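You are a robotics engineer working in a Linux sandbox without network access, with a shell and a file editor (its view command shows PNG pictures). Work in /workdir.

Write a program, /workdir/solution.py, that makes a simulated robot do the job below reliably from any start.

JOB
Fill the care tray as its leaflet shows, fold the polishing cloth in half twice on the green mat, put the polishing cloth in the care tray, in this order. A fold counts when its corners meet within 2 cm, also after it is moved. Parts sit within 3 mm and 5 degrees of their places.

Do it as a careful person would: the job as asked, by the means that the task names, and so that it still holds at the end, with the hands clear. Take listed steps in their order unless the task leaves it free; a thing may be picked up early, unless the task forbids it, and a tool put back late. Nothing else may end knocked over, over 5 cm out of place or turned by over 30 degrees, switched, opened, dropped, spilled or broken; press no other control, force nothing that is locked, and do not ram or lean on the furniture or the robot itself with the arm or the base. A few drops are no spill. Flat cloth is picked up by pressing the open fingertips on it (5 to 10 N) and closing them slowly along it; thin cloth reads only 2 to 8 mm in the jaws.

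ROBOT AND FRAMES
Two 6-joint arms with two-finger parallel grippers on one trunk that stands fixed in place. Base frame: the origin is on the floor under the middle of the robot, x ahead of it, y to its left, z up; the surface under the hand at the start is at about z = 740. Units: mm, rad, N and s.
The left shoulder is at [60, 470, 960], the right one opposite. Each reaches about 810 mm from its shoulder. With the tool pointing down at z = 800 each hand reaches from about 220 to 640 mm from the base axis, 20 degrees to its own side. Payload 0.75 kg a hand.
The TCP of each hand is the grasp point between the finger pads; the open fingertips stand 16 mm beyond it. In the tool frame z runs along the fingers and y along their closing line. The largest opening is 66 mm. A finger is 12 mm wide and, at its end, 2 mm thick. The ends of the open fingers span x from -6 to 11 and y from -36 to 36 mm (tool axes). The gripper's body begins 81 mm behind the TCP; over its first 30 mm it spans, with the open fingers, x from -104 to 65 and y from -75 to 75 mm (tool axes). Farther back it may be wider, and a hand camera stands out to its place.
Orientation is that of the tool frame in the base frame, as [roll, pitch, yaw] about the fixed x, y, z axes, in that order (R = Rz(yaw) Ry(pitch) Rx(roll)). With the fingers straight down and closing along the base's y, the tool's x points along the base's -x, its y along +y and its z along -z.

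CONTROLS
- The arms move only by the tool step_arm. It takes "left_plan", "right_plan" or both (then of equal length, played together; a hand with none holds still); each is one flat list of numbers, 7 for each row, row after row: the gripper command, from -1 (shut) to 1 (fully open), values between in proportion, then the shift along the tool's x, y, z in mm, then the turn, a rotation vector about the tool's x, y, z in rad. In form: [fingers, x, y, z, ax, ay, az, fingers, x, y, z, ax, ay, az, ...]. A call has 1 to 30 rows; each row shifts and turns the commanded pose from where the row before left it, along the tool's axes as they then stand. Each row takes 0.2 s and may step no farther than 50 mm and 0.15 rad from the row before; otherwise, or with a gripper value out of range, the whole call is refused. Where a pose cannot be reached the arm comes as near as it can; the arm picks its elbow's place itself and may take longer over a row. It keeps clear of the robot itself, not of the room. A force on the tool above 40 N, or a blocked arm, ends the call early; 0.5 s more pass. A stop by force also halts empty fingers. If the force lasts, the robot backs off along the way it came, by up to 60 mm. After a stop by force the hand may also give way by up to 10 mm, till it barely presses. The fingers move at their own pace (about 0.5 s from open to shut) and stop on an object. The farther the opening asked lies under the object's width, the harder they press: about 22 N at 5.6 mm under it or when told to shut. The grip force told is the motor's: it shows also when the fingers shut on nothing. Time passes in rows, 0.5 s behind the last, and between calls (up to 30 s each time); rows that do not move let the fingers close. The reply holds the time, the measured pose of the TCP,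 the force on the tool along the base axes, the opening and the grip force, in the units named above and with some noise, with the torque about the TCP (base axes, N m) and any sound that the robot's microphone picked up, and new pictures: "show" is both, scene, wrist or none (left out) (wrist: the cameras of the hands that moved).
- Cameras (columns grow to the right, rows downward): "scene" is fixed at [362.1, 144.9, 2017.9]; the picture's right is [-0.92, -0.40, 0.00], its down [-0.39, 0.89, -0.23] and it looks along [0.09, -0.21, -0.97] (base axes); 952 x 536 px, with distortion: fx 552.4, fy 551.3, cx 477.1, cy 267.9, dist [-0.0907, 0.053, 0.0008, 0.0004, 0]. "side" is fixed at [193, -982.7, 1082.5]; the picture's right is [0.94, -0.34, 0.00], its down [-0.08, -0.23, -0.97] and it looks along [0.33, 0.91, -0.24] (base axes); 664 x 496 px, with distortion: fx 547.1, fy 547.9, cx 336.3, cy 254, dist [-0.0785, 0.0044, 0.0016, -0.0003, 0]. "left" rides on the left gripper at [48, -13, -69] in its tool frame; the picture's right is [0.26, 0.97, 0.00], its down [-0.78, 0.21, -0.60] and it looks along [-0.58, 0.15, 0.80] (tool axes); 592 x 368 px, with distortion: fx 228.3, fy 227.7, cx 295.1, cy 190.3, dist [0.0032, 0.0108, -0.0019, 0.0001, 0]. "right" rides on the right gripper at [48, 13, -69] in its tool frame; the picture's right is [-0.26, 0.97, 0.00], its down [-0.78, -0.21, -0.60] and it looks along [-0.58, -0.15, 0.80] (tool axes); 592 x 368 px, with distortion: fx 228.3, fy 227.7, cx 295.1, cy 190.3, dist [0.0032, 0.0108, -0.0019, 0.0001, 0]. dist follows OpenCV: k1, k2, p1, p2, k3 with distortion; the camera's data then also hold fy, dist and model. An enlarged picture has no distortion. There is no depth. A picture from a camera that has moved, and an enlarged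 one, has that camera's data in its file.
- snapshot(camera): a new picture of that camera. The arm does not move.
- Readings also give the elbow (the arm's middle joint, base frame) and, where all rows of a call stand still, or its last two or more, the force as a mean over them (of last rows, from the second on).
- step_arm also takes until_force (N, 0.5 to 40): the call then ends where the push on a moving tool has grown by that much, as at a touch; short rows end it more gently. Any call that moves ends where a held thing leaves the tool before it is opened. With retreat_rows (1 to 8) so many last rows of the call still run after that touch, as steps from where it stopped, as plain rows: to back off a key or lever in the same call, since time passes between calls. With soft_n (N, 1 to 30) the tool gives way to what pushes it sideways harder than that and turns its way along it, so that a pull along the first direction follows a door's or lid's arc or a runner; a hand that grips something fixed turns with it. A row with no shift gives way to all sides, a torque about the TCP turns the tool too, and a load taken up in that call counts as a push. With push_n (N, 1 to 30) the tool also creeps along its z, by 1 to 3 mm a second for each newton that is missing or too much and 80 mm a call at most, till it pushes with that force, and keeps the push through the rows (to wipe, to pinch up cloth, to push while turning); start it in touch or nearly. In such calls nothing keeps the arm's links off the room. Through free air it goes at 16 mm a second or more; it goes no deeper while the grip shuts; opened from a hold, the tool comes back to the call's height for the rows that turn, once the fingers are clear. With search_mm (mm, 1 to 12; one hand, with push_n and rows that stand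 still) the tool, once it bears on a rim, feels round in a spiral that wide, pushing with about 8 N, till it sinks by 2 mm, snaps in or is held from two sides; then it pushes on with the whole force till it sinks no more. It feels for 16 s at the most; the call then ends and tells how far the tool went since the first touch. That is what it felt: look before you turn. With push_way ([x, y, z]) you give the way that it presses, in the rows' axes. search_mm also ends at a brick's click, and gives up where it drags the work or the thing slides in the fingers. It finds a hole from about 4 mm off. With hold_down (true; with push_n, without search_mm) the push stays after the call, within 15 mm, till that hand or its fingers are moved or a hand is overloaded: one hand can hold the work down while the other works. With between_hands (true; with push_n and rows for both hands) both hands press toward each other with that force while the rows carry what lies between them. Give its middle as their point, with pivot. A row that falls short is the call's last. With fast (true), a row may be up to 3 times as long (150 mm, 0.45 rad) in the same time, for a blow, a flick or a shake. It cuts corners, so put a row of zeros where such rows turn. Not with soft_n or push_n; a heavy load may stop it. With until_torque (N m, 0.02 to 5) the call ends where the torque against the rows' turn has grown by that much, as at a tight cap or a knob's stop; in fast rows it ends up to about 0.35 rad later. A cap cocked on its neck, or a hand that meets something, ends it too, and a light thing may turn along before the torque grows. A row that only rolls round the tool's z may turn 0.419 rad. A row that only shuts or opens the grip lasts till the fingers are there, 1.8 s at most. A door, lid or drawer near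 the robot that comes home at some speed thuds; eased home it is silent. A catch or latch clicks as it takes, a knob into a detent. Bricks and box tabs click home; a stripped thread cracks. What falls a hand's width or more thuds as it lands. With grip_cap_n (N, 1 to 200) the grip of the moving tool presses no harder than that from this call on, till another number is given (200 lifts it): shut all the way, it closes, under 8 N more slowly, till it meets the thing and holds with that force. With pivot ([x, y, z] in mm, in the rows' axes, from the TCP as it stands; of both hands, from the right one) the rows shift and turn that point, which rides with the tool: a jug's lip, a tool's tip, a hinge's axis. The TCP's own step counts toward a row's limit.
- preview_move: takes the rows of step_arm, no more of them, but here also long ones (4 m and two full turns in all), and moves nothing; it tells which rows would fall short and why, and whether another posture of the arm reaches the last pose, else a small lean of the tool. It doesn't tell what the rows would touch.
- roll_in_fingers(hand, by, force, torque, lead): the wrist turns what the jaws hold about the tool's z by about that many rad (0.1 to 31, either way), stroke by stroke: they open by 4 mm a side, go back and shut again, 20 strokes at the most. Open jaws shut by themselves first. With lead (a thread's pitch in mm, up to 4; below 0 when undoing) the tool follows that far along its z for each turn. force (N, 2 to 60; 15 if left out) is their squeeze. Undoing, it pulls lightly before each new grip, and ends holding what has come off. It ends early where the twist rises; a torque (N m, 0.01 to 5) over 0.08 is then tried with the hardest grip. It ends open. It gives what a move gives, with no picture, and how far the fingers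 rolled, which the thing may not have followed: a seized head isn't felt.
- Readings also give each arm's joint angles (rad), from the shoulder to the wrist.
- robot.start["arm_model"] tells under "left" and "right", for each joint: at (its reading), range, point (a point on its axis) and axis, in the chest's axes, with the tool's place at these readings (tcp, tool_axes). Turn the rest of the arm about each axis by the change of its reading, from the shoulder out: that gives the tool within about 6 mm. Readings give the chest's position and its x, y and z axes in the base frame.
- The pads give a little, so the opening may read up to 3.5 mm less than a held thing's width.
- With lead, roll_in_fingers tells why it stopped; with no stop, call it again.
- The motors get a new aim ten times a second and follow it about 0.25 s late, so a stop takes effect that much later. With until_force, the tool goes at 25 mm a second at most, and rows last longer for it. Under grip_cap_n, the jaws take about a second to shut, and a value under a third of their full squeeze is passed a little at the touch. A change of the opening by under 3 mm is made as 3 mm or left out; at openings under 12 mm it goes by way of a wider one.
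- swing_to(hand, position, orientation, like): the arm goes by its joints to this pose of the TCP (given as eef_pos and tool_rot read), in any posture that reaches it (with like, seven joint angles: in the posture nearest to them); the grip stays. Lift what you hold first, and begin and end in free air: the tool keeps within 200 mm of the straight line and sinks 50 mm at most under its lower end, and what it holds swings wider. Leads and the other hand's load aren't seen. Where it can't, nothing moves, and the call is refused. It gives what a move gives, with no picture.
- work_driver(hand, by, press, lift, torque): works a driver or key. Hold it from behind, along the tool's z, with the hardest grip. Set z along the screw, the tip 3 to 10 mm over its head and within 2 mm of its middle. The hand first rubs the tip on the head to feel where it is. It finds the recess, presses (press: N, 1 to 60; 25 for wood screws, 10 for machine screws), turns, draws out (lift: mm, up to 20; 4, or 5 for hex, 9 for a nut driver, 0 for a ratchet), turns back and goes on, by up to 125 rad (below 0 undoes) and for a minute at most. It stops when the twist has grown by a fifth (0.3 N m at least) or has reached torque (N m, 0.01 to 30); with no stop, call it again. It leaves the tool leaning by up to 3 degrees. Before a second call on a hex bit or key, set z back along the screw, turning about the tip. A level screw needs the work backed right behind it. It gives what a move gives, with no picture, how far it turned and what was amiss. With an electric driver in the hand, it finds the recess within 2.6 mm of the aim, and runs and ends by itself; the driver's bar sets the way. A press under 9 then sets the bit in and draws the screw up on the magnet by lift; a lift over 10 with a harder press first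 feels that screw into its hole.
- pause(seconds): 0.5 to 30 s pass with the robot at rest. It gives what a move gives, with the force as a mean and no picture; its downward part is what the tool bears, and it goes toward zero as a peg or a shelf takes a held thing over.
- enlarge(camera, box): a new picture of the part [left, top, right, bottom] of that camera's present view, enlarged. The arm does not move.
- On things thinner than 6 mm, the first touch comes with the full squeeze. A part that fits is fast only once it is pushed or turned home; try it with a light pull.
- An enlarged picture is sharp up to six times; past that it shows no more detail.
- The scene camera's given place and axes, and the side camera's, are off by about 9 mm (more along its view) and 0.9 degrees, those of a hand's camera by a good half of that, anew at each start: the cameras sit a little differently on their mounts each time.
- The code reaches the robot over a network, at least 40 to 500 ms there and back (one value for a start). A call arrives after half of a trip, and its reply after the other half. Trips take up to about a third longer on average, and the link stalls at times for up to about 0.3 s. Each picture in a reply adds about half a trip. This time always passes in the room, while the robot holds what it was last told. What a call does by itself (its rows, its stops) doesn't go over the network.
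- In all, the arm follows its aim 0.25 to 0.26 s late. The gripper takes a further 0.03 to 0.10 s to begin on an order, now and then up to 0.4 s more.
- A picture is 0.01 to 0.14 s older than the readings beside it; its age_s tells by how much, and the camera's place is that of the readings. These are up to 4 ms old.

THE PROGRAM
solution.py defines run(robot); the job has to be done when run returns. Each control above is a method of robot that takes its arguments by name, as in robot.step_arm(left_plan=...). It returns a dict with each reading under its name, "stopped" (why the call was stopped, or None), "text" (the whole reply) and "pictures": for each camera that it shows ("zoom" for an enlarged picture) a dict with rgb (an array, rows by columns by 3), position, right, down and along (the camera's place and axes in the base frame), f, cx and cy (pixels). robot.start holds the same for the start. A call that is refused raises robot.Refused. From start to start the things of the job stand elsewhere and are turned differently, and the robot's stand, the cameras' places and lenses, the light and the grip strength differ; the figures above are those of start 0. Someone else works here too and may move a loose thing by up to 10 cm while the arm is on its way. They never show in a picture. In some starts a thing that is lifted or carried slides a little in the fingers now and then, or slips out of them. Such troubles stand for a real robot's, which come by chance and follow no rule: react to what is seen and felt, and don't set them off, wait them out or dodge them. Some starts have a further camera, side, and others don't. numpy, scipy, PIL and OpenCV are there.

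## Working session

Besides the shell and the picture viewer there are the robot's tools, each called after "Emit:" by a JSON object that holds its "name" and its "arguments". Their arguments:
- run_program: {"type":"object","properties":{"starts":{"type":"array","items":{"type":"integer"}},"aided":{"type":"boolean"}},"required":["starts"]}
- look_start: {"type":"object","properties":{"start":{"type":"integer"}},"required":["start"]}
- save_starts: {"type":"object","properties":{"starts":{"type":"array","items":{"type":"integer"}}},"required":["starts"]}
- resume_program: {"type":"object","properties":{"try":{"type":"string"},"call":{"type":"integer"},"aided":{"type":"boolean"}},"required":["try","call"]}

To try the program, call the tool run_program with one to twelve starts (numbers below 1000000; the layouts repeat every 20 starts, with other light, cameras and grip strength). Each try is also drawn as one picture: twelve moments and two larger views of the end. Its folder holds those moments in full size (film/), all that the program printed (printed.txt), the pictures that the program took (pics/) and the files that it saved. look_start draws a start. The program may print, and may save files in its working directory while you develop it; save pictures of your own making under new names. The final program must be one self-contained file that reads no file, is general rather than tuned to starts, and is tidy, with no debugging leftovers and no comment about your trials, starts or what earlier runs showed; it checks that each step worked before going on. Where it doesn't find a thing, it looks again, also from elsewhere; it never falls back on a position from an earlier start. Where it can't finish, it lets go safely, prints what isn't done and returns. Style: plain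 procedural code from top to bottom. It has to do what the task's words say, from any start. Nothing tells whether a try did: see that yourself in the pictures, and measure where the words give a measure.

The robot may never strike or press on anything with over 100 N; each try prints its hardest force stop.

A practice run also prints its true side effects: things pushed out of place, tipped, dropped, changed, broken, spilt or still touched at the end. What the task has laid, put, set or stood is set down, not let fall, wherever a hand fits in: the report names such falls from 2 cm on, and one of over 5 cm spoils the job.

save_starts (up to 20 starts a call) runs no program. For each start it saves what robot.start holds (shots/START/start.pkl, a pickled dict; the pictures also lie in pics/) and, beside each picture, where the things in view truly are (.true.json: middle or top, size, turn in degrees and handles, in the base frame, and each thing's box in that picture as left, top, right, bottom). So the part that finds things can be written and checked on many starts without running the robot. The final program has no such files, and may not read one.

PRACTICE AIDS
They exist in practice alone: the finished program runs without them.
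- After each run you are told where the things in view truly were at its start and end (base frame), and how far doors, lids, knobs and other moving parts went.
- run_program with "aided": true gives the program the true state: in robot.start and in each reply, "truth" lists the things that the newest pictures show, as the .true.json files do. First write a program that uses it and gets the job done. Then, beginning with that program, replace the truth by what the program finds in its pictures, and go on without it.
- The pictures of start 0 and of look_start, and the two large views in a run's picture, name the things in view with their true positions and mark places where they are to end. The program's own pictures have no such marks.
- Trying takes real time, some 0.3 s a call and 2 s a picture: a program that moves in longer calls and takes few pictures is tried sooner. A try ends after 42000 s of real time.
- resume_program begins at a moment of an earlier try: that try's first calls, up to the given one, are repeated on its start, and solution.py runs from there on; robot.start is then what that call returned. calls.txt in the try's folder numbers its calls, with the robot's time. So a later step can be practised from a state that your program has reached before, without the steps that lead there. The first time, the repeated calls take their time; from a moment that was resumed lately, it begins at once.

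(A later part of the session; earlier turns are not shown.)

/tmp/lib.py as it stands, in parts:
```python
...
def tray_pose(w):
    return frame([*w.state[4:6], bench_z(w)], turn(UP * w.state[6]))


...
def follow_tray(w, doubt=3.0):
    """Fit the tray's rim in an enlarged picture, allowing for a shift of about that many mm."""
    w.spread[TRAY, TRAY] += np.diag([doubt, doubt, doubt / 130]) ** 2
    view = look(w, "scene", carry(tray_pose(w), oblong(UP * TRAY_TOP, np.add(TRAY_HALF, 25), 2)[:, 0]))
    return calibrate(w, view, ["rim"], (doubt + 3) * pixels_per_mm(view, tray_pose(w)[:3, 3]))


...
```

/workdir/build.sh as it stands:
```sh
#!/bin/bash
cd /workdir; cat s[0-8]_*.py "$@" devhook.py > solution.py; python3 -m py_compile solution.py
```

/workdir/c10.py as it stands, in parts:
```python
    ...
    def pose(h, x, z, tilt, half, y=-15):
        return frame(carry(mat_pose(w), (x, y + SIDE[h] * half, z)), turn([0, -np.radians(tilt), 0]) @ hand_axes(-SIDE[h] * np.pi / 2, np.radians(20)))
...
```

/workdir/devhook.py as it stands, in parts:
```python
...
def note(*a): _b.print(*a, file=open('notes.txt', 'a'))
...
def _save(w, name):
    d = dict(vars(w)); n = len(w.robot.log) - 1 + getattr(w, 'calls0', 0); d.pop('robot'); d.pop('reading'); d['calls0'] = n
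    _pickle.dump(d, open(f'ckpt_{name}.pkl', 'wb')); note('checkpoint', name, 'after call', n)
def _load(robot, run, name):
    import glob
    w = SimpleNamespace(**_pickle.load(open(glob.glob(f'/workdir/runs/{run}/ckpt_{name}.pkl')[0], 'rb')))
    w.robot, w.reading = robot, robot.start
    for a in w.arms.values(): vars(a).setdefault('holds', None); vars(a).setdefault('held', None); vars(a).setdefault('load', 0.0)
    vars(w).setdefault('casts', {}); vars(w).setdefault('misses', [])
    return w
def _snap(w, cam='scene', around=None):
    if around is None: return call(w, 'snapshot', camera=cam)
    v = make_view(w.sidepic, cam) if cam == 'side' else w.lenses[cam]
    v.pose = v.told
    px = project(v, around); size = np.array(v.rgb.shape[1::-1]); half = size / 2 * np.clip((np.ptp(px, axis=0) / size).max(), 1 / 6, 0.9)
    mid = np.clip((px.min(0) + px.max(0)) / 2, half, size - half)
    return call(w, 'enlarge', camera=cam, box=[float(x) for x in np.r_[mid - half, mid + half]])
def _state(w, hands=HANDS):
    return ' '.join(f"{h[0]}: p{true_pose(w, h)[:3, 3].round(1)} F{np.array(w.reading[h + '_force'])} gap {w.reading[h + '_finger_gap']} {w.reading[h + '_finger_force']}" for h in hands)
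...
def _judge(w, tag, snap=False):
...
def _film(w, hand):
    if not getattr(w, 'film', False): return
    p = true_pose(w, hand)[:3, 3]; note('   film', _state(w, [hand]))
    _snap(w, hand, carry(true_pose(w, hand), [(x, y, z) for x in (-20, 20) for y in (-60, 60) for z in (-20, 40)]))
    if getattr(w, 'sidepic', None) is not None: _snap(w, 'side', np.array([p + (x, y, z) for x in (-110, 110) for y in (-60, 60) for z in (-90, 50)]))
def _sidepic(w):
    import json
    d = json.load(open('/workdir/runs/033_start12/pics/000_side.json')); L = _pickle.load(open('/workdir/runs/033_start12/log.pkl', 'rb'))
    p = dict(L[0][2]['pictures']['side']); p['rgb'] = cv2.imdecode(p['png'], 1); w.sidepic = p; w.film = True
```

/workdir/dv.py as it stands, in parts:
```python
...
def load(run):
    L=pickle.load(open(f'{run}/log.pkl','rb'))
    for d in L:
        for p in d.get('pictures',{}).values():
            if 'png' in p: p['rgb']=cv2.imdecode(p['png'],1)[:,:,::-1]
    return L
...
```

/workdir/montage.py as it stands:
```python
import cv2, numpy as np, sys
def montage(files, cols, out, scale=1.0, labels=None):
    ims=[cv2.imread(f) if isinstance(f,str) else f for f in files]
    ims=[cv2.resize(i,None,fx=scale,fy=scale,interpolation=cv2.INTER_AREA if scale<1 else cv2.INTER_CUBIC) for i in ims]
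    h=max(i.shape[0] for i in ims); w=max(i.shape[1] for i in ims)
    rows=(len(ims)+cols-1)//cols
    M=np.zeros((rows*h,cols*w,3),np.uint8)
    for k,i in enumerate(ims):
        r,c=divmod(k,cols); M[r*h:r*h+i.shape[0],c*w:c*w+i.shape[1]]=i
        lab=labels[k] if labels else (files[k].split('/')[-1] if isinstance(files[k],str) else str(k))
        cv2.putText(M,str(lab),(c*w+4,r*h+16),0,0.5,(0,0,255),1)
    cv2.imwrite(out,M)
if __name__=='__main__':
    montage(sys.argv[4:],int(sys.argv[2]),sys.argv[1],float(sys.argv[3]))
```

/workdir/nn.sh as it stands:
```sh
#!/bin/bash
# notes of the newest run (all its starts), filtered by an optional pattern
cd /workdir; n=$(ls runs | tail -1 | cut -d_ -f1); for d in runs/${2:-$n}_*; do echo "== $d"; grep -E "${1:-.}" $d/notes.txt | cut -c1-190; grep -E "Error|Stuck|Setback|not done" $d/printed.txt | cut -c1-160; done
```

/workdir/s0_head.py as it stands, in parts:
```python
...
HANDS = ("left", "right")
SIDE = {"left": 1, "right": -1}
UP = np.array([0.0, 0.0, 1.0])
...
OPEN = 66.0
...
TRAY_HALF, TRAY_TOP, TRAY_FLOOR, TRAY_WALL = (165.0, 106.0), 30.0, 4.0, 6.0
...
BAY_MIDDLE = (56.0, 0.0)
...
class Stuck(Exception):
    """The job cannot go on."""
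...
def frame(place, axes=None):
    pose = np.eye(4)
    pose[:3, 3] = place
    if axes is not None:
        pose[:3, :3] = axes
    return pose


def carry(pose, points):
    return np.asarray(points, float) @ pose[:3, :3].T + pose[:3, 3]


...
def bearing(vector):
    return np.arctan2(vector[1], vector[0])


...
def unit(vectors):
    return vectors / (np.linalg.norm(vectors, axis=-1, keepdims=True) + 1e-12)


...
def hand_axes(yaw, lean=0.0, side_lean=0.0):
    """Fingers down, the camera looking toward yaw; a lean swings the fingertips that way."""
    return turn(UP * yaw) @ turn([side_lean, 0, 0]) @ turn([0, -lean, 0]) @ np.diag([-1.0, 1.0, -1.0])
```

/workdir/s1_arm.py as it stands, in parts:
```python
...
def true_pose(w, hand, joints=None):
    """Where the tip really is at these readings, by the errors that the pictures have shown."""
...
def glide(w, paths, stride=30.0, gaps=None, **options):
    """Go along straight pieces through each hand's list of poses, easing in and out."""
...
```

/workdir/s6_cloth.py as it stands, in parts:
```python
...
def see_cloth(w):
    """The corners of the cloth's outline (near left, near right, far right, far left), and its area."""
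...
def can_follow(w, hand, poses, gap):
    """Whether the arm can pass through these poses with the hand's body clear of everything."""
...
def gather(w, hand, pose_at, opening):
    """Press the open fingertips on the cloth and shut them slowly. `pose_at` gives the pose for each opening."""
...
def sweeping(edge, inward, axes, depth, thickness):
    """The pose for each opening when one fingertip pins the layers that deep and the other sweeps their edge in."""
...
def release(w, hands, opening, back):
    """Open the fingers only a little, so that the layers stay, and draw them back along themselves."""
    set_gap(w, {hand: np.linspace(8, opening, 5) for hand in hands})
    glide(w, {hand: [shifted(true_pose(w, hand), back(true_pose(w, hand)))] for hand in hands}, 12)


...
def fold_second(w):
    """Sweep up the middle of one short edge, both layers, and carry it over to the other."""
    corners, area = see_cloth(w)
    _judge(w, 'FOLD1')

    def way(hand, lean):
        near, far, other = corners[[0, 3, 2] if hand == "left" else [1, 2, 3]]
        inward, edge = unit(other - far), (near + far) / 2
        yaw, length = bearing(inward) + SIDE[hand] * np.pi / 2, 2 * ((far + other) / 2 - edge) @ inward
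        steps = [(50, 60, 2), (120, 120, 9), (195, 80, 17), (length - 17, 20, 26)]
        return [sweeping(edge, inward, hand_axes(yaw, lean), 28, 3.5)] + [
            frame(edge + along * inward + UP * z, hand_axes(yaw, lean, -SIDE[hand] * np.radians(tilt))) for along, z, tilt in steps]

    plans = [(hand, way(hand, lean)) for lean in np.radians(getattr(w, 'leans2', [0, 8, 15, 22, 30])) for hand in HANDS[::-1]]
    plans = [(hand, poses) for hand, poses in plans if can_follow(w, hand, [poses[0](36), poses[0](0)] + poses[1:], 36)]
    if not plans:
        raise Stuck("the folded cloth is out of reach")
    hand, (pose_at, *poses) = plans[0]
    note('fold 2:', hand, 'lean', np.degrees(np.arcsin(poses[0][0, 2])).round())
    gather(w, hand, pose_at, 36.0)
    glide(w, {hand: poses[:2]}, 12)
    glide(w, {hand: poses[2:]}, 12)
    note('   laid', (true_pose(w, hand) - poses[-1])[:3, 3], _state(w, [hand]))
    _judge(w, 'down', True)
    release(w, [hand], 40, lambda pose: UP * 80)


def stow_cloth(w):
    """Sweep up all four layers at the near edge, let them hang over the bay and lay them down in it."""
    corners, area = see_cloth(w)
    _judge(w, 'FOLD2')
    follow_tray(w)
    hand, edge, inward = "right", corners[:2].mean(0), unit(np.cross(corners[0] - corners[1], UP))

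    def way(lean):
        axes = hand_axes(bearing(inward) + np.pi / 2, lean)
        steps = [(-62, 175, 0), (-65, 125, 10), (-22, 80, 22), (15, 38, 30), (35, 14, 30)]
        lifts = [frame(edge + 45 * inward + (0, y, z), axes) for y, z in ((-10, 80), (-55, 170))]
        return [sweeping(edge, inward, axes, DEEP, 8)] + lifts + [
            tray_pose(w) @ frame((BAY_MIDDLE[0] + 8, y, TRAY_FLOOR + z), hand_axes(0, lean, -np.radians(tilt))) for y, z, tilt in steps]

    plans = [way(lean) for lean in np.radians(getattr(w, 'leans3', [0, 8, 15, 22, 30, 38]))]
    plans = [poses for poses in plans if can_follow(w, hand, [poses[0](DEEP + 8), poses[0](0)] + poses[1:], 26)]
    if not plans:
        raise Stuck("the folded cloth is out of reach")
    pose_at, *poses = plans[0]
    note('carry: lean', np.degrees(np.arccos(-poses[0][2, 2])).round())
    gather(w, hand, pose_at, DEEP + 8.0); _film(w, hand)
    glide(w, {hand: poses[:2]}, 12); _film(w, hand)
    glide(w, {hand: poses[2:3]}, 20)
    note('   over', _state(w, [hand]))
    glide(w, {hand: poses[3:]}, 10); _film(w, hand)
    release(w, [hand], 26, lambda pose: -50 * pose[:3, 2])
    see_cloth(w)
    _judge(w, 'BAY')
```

View /workdir/v/a.png

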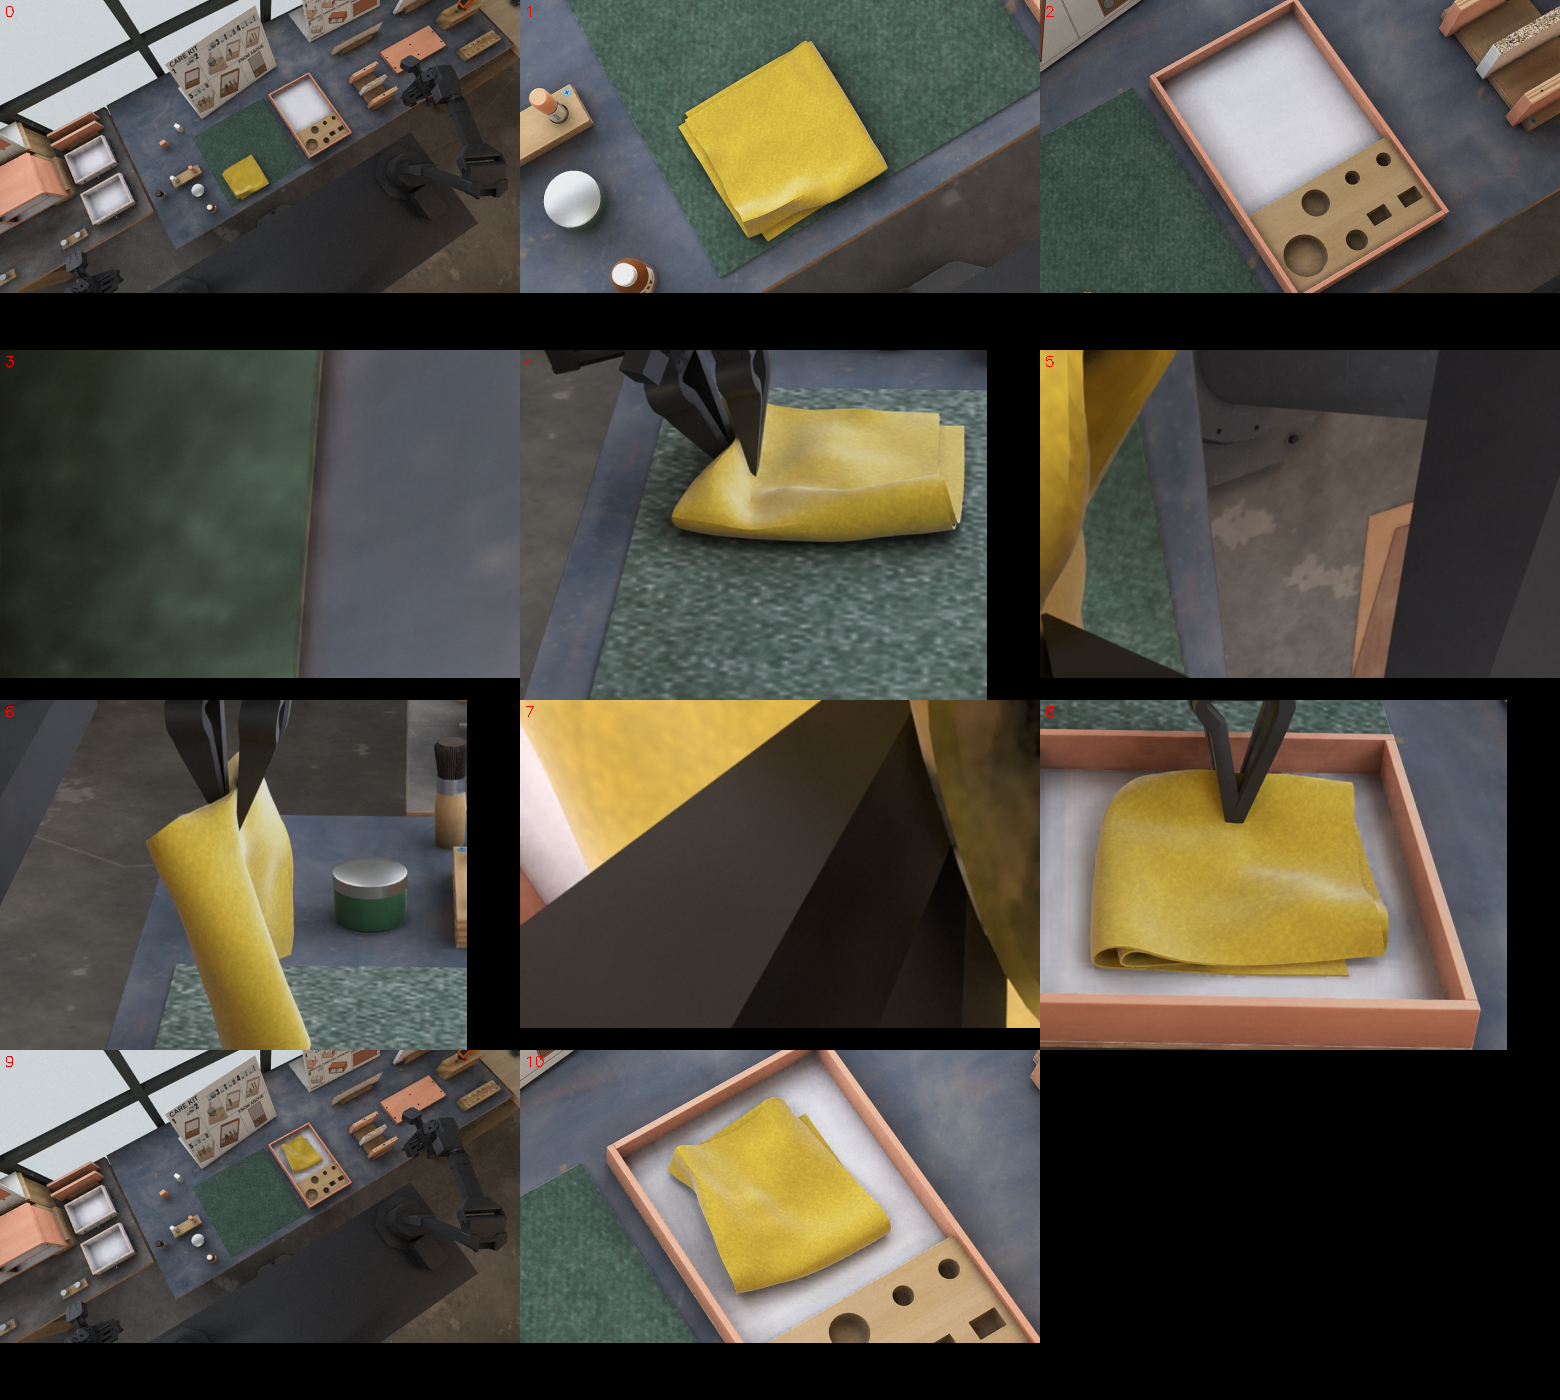

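```bash
cd /workdir && python3 - <<'E'
s=open('s6_cloth.py').read()
s=s.replace("sweeping(edge, inward, axes, DEEP, 8)","sweeping(edge, inward, axes, DEEP, THICK)")
open('s6_cloth.py','w').write(s)
s=open('devhook.py').read()
a=s.index("    _snap(w, hand, carry(true_pose(w, hand), [(x, y, z) for x in (-20, 20)"); b=s.index("def _sidepic")
s=s[:a]+"""    _snap(w, 'side', np.array([p + (x, y, z) for x in (-110, 110) for y in (-60, 60) for z in (-90, 50)])); _judge(w, '   now')
"""+s[b:]
open('devhook.py','w').write(s)
E
cat > q3.py <<'E'
DEEP, THICK = 48, 4
def run(robot):
    w = _load(robot, '037_start12', 'fold2'); _sidepic(w)
    stow_cloth(w)
E
./build.sh q3.py; cat > side.sh <<'E'
#!/bin/bash
# montage of the side zooms (and last scene zoom) of the newest run
cd /workdir; d=$(ls -d runs/* | tail -1); python3 - "$d" "${1:-4}" <<'PY'
import sys,pickle,cv2
from montage import montage
L=pickle.load(open(sys.argv[1]+'/log.pkl','rb'))
P=[(kw['camera'],cv2.imdecode(list(r['pictures'].values())[0]['png'],1)) for n,kw,r in L if n=='enlarge']
ims=[im for c,im in P[:-1] if c in('side','left')]+[P[-1][1]]
montage([cv2.resize(im,None,fx=300/im.shape[0],fy=300/im.shape[0],interpolation=cv2.INTER_AREA)[:,:430] if im.shape[1]<700 else cv2.resize(im[:,120:-120],None,fx=300/im.shape[0],fy=300/im.shape[0],interpolation=cv2.INTER_AREA) for im in ims],int(sys.argv[2]),'v/a.png')
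PY
E
chmod +x side.sh
```

```text
(no output)
```

Emit:
{"name": "resume_program", "arguments": {"try": "037_start12", "call": 81, "aided": true}}

```text
start 12: the program ran to its end; ended at 244 s after 19 calls; force stops 0; side effects: none; picture: runs/039_start12/film.png
truly, at the start (base frame, mm): polish tin middle [421.0, 244.0, 758.0], turned 155.0 degrees; oil bottle middle [331.0, 229.0, 784.0], turned -67.0 degrees; wax brush middle [479.0, 377.0, 781.0], turned -111.0 degrees; beech touch up pen middle [500.0, 220.0, 792.0], turned -90.0 degrees; white touch up pen middle [500.0, 300.0, 792.0], turned -90.0 degrees; beech filler stick middle [665.0, 277.0, 770.0], turned -81.0 degrees; white filler stick middle [698.0, 192.0, 770.0], turned -148.0 degrees; polishing cloth middle [475.0, -19.0, 744.0], its own corners [[323.0, 108.0, 743.0], [340.0, -169.0, 743.0], [626.0, -137.0, 743.0], [611.0, 118.0, 743.0]], 94% lying open; green mat top [470.0, -15.0, 742.0], turned -90.0 degrees; care tray top [526.0, -320.0, 744.0], turned -90.0 degrees; care tray middle [470.0, -320.0, 755.0], turned -90.0 degrees; small drawer box middle [570.0, 580.0, 762.0], turned -90.0 degrees
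truly, at the end (base frame, mm): polish tin middle [421.0, 244.0, 758.0], turned 155.0 degrees; oil bottle middle [331.0, 229.0, 784.0], turned -67.0 degrees; wax brush middle [479.0, 377.0, 781.0], turned -111.0 degrees; beech touch up pen middle [500.0, 220.0, 792.0], turned -90.0 degrees; white touch up pen middle [500.0, 300.0, 792.0], turned -90.0 degrees; beech filler stick middle [665.0, 277.0, 770.0], turned -81.0 degrees; white filler stick middle [698.0, 192.0, 770.0], turned -148.0 degrees; polishing cloth middle [531.0, -322.0, 751.0], its own corners [[587.0, -399.0, 745.0], [608.0, -371.0, 747.0], [607.0, -386.0, 745.0], [591.0, -399.0, 747.0]], 26% lying open; green mat top [470.0, -15.0, 742.0], turned -90.0 degrees; care tray top [526.0, -320.0, 744.0], turned -90.0 degrees; riser side middle [365.0, -630.0, 780.0], turned 90.0 degrees; riser divider middle [435.0, -630.0, 780.0], turned 90.0 degrees; riser side middle [505.0, -630.0, 780.0], turned 90.0 degrees; care tray middle [470.0, -320.0, 755.0], turned -90.0 degrees; small drawer box middle [570.0, 580.0, 762.0], turned -90.0 degrees
cpu 1.1
```

```bash
cd /workdir && ./nn.sh; ./side.sh
```

```text
== runs/039_start12
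   cloth [[317.8, 119.5], [305.9, -20.5], [448.0, -21.9], [442.4, 125.1]] sides [141. 142. 147. 125.] area 21205
FOLD2 worst 17 NR-NL [-5, 7, 5] FR-FL [-9, 12, 1] NL-FL [-2, -3, -2] NR-FR [2, -8, 2] top 774.0
carry: lean 0.0
   miss [-1.74 -1.66  2.81]
   touch True [2.13 0.98 7.56] r: p[334.   48.8 751.3] F[-2.8 -6.5  1.5] gap 55.8 0.1
   shut [-0.06  0.83  1.02] r: p[356.8  46.5 745.9] F[-2.2 -0.6  8.1] gap 8.6 20.8
   film r: p[356.8  46.5 745.9] F[-2.2 -0.6  8.1] gap 8.6 20.8
   now worst 20 NR-NL [-16, 12, 4] FR-FL [-8, 12, 0] NL-FL [-2, -3, -2] NR-FR [-10, -3, 2] top 786.0
   film r: p[357.4 -12.  909.8] F[ 3.8  6.7 -0.1] gap 5.8 14.9
   now worst 38 NR-NL [23, 7, 30] FR-FL [13, 11, 13] NL-FL [-5, -3, -3] NR-FR [5, -7, 14] top 948.0
   over r: p[ 538.2 -387.1  920.7] F[-0.4 -0.7  0.6] gap 5.0 23.8
   film r: p[ 534.2 -291.6  757.5] F[-5.7 -2.1  0.8] gap 4.7 23.6
   now worst 35 NR-NL [20, 28, 3] FR-FL [17, 13, -1] NL-FL [-3, 0, -2] NR-FR [0, 15, 2] top 795.0
   cloth [[471.6, -256.4], [470.9, -401.3], [608.1, -392.9], [614.4, -269.7]] sides [145. 137. 123. 143.] area 19873
BAY worst 35 NR-NL [21, 28, 2] FR-FL [16, 13, -2] NL-FL [-4, 0, -2] NR-FR [1, 15, 2] top 780.0
   hull in bay [[-60.0, -70.0], [82.0, -66.0], [77.0, 66.0], [-59.0, 74.0]]
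```

View /workdir/v/a.png

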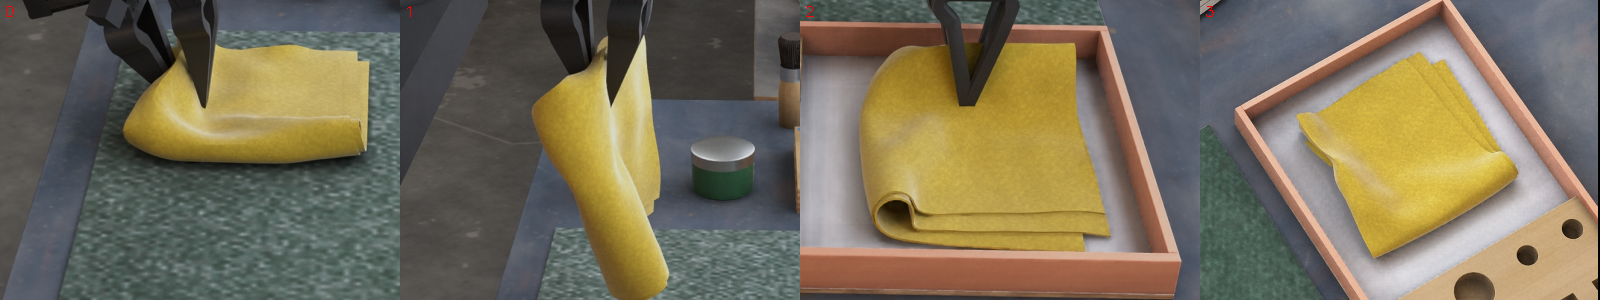

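```bash
cd /workdir
python3 - <<'E'
s=open('s6_cloth.py').read()
a=s.index('def stow_cloth')
s=s[:a]+'''def stow_cloth(w):
    """Sweep up all four layers at their open side, let them hang over the bay and lay them down in it."""
    corners, area = see_cloth(w)
    _judge(w, 'FOLD2')
    follow_tray(w)
    hand, side = "right", w.open_side
    near, far = corners[[0, 3] if side > 0 else [1, 2]]
    edge, inward = far + (near - far) * SHARE, side * unit(np.cross(UP, near - far))

    def way(lean):
        axes = hand_axes(bearing(far - near), lean)
        steps = [(-62, 175, 0), (-65, 125, 10), (-22, 80, 22), (15, 38, 30), (40, 14, 30)]
        lifts = [frame(edge + along * inward + UP * z, axes) for along, z in ((50, 80), (70, 170))]
        return [sweeping(edge, inward, axes, DEEP, THICK)] + lifts + [
            tray_pose(w) @ frame((BAY_MIDDLE[0] + 100 * (0.5 - SHARE), side * y, TRAY_FLOOR + z), hand_axes(0, lean, -side * np.radians(tilt)))
            for y, z, tilt in steps]

    plans = [way(lean) for lean in np.radians(getattr(w, 'leans3', [0, 8, 15, 22, 30, 38]))]
    plans = [poses for poses in plans if can_follow(w, hand, [poses[0](DEEP + OUT), poses[0](0)] + poses[1:], 26)]
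    if not plans:
        raise Stuck("the folded cloth is out of reach")
    pose_at, *poses = plans[0]
    note('carry: lean', np.degrees(np.arccos(-poses[0][2, 2])).round())
    gather(w, hand, pose_at, float(DEEP + OUT)); _film(w, hand)
    glide(w, {hand: poses[:2]}, 12); _film(w, hand)
    glide(w, {hand: poses[2:3]}, 20)
    note('   over', _state(w, [hand]))
    glide(w, {hand: poses[3:]}, 10); _film(w, hand)
    release(w, [hand], 26, lambda pose: -50 * pose[:3, 2])
    see_cloth(w)
    _judge(w, 'BAY')


'''
s=s.replace("for hand in HANDS[::-1]]\n","for hand in getattr(w, 'hands2', HANDS)]\n")
s=s.replace("    gather(w, hand, pose_at, 36.0)\n","    gather(w, hand, pose_at, 36.0)\n    w.open_side = -SIDE[hand]\n")
s=s.replace("(length - 17, 20, 26)","(length - 20, 20, 26)")
open('s6_cloth.py','w').write(s)
E
cat > q3.py <<'E'
DEEP, THICK, OUT, SHARE = 34, 7, 8, 0.3
def run(robot):
    w = _load(robot, '037_start12', 'fold1'); _sidepic(w); w.hands2 = ['left']
    fold_second(w); _save(w, 'fold2')
    stow_cloth(w)
E
./build.sh q3.py
```

```text
(no output)
```

Emit:
{"name": "resume_program", "arguments": {"try": "037_start12", "call": 68, "aided": true}}

```text
start 12: the program ran to its end; ended at 205 s after 17 calls; force stops 0; side effects: none; picture: runs/040_start12/film.png
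truly, at the start (base frame, mm): polish tin middle [421.0, 244.0, 758.0], turned 155.0 degrees; oil bottle middle [331.0, 229.0, 784.0], turned -67.0 degrees; wax brush middle [479.0, 377.0, 781.0], turned -111.0 degrees; beech touch up pen middle [500.0, 220.0, 792.0], turned -90.0 degrees; white touch up pen middle [500.0, 300.0, 792.0], turned -90.0 degrees; beech filler stick middle [665.0, 277.0, 770.0], turned -81.0 degrees; white filler stick middle [698.0, 192.0, 770.0], turned -148.0 degrees; polishing cloth middle [475.0, -19.0, 744.0], its own corners [[323.0, 108.0, 743.0], [340.0, -169.0, 743.0], [626.0, -137.0, 743.0], [611.0, 118.0, 743.0]], 94% lying open; green mat top [470.0, -15.0, 742.0], turned -90.0 degrees; care tray top [526.0, -320.0, 744.0], turned -90.0 degrees; care tray middle [470.0, -320.0, 755.0], turned -90.0 degrees; small drawer box middle [570.0, 580.0, 762.0], turned -90.0 degrees
truly, at the end (base frame, mm): polish tin middle [421.0, 244.0, 758.0], turned 155.0 degrees; oil bottle middle [331.0, 229.0, 784.0], turned -67.0 degrees; wax brush middle [479.0, 377.0, 781.0], turned -111.0 degrees; beech touch up pen middle [500.0, 220.0, 792.0], turned -90.0 degrees; white touch up pen middle [500.0, 300.0, 792.0], turned -90.0 degrees; beech filler stick middle [665.0, 277.0, 770.0], turned -81.0 degrees; white filler stick middle [698.0, 192.0, 770.0], turned -148.0 degrees; polishing cloth middle [374.0, -108.0, 748.0], its own corners [[433.0, -177.0, 749.0], [441.0, -168.0, 743.0], [440.0, -167.0, 745.0], [437.0, -192.0, 748.0]], 26% lying open; green mat top [470.0, -15.0, 742.0], turned -90.0 degrees; care tray top [526.0, -320.0, 744.0], turned -90.0 degrees; riser side middle [365.0, -630.0, 780.0], turned 90.0 degrees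; riser divider middle [435.0, -630.0, 780.0], turned 90.0 degrees; riser side middle [505.0, -630.0, 780.0], turned 90.0 degrees; care tray middle [470.0, -320.0, 755.0], turned -90.0 degrees; small drawer box middle [570.0, 580.0, 762.0], turned -90.0 degrees
Traceback (most recent call last):
  File "solution.py", line 1637, in run
    try: _run(lg)
         ~~~~^^^^
  File "solution.py", line 1610, in run
    stow_cloth(w)
    ~~~~~~~~~~^^^
  File "solution.py", line 1593, in stow_cloth
    raise Stuck("the folded cloth is out of reach")
<run_path>.Stuck: the folded cloth is out of reach
cpu 1.0
```

```bash
cd /workdir && ./nn.sh; ./side.sh
```

```text
== runs/040_start12
   cloth [[306.1, 106.0], [318.0, -174.7], [444.0, -172.6], [449.6, 115.8]] sides [281. 126. 288. 144.] area 39660
FOLD1 gaps 5 3 [-2, -5, -1] [2, -1, -2] at [[451.0, 116.0], [443.0, -172.0]] top 765.0
fold 2: left lean 8.0
   miss [1.25 1.8  1.02]
   touch True [ 0.73 -1.98  1.51] l: p[378.4  98.8 745. ] F[1.1 0.5 1.6] gap 36.0 0.4
   shut [ 4.57 -4.39 -0.07] l: p[382.   81.4 744.3] F[-1.7  4.4 12.8] gap 4.7 3.4
   laid [-2.15 -0.27 -1.15] l: p[ 370.8 -145.2  762.2] F[-4.2  6.1  2. ] gap 4.3 2.2
down worst 69 NR-NL [26, -64, -5] FR-FL [15, -60, -14] NL-FL [-10, 3, -11] NR-FR [1, -1, -2] top 786.0
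checkpoint fold2 after call 81
   cloth [[306.6, -46.8], [312.2, -188.9], [440.3, -198.7], [446.6, -42.6]] sides [142. 128. 156. 140.] area 20827
FOLD2 worst 25 NR-NL [8, 9, -6] FR-FL [3, 25, -3] NL-FL [-4, 15, 1] NR-FR [1, -1, -2] top 769.0
    raise Stuck("the folded cloth is out of reach")
<run_path>.Stuck: the folded cloth is out of reach
```

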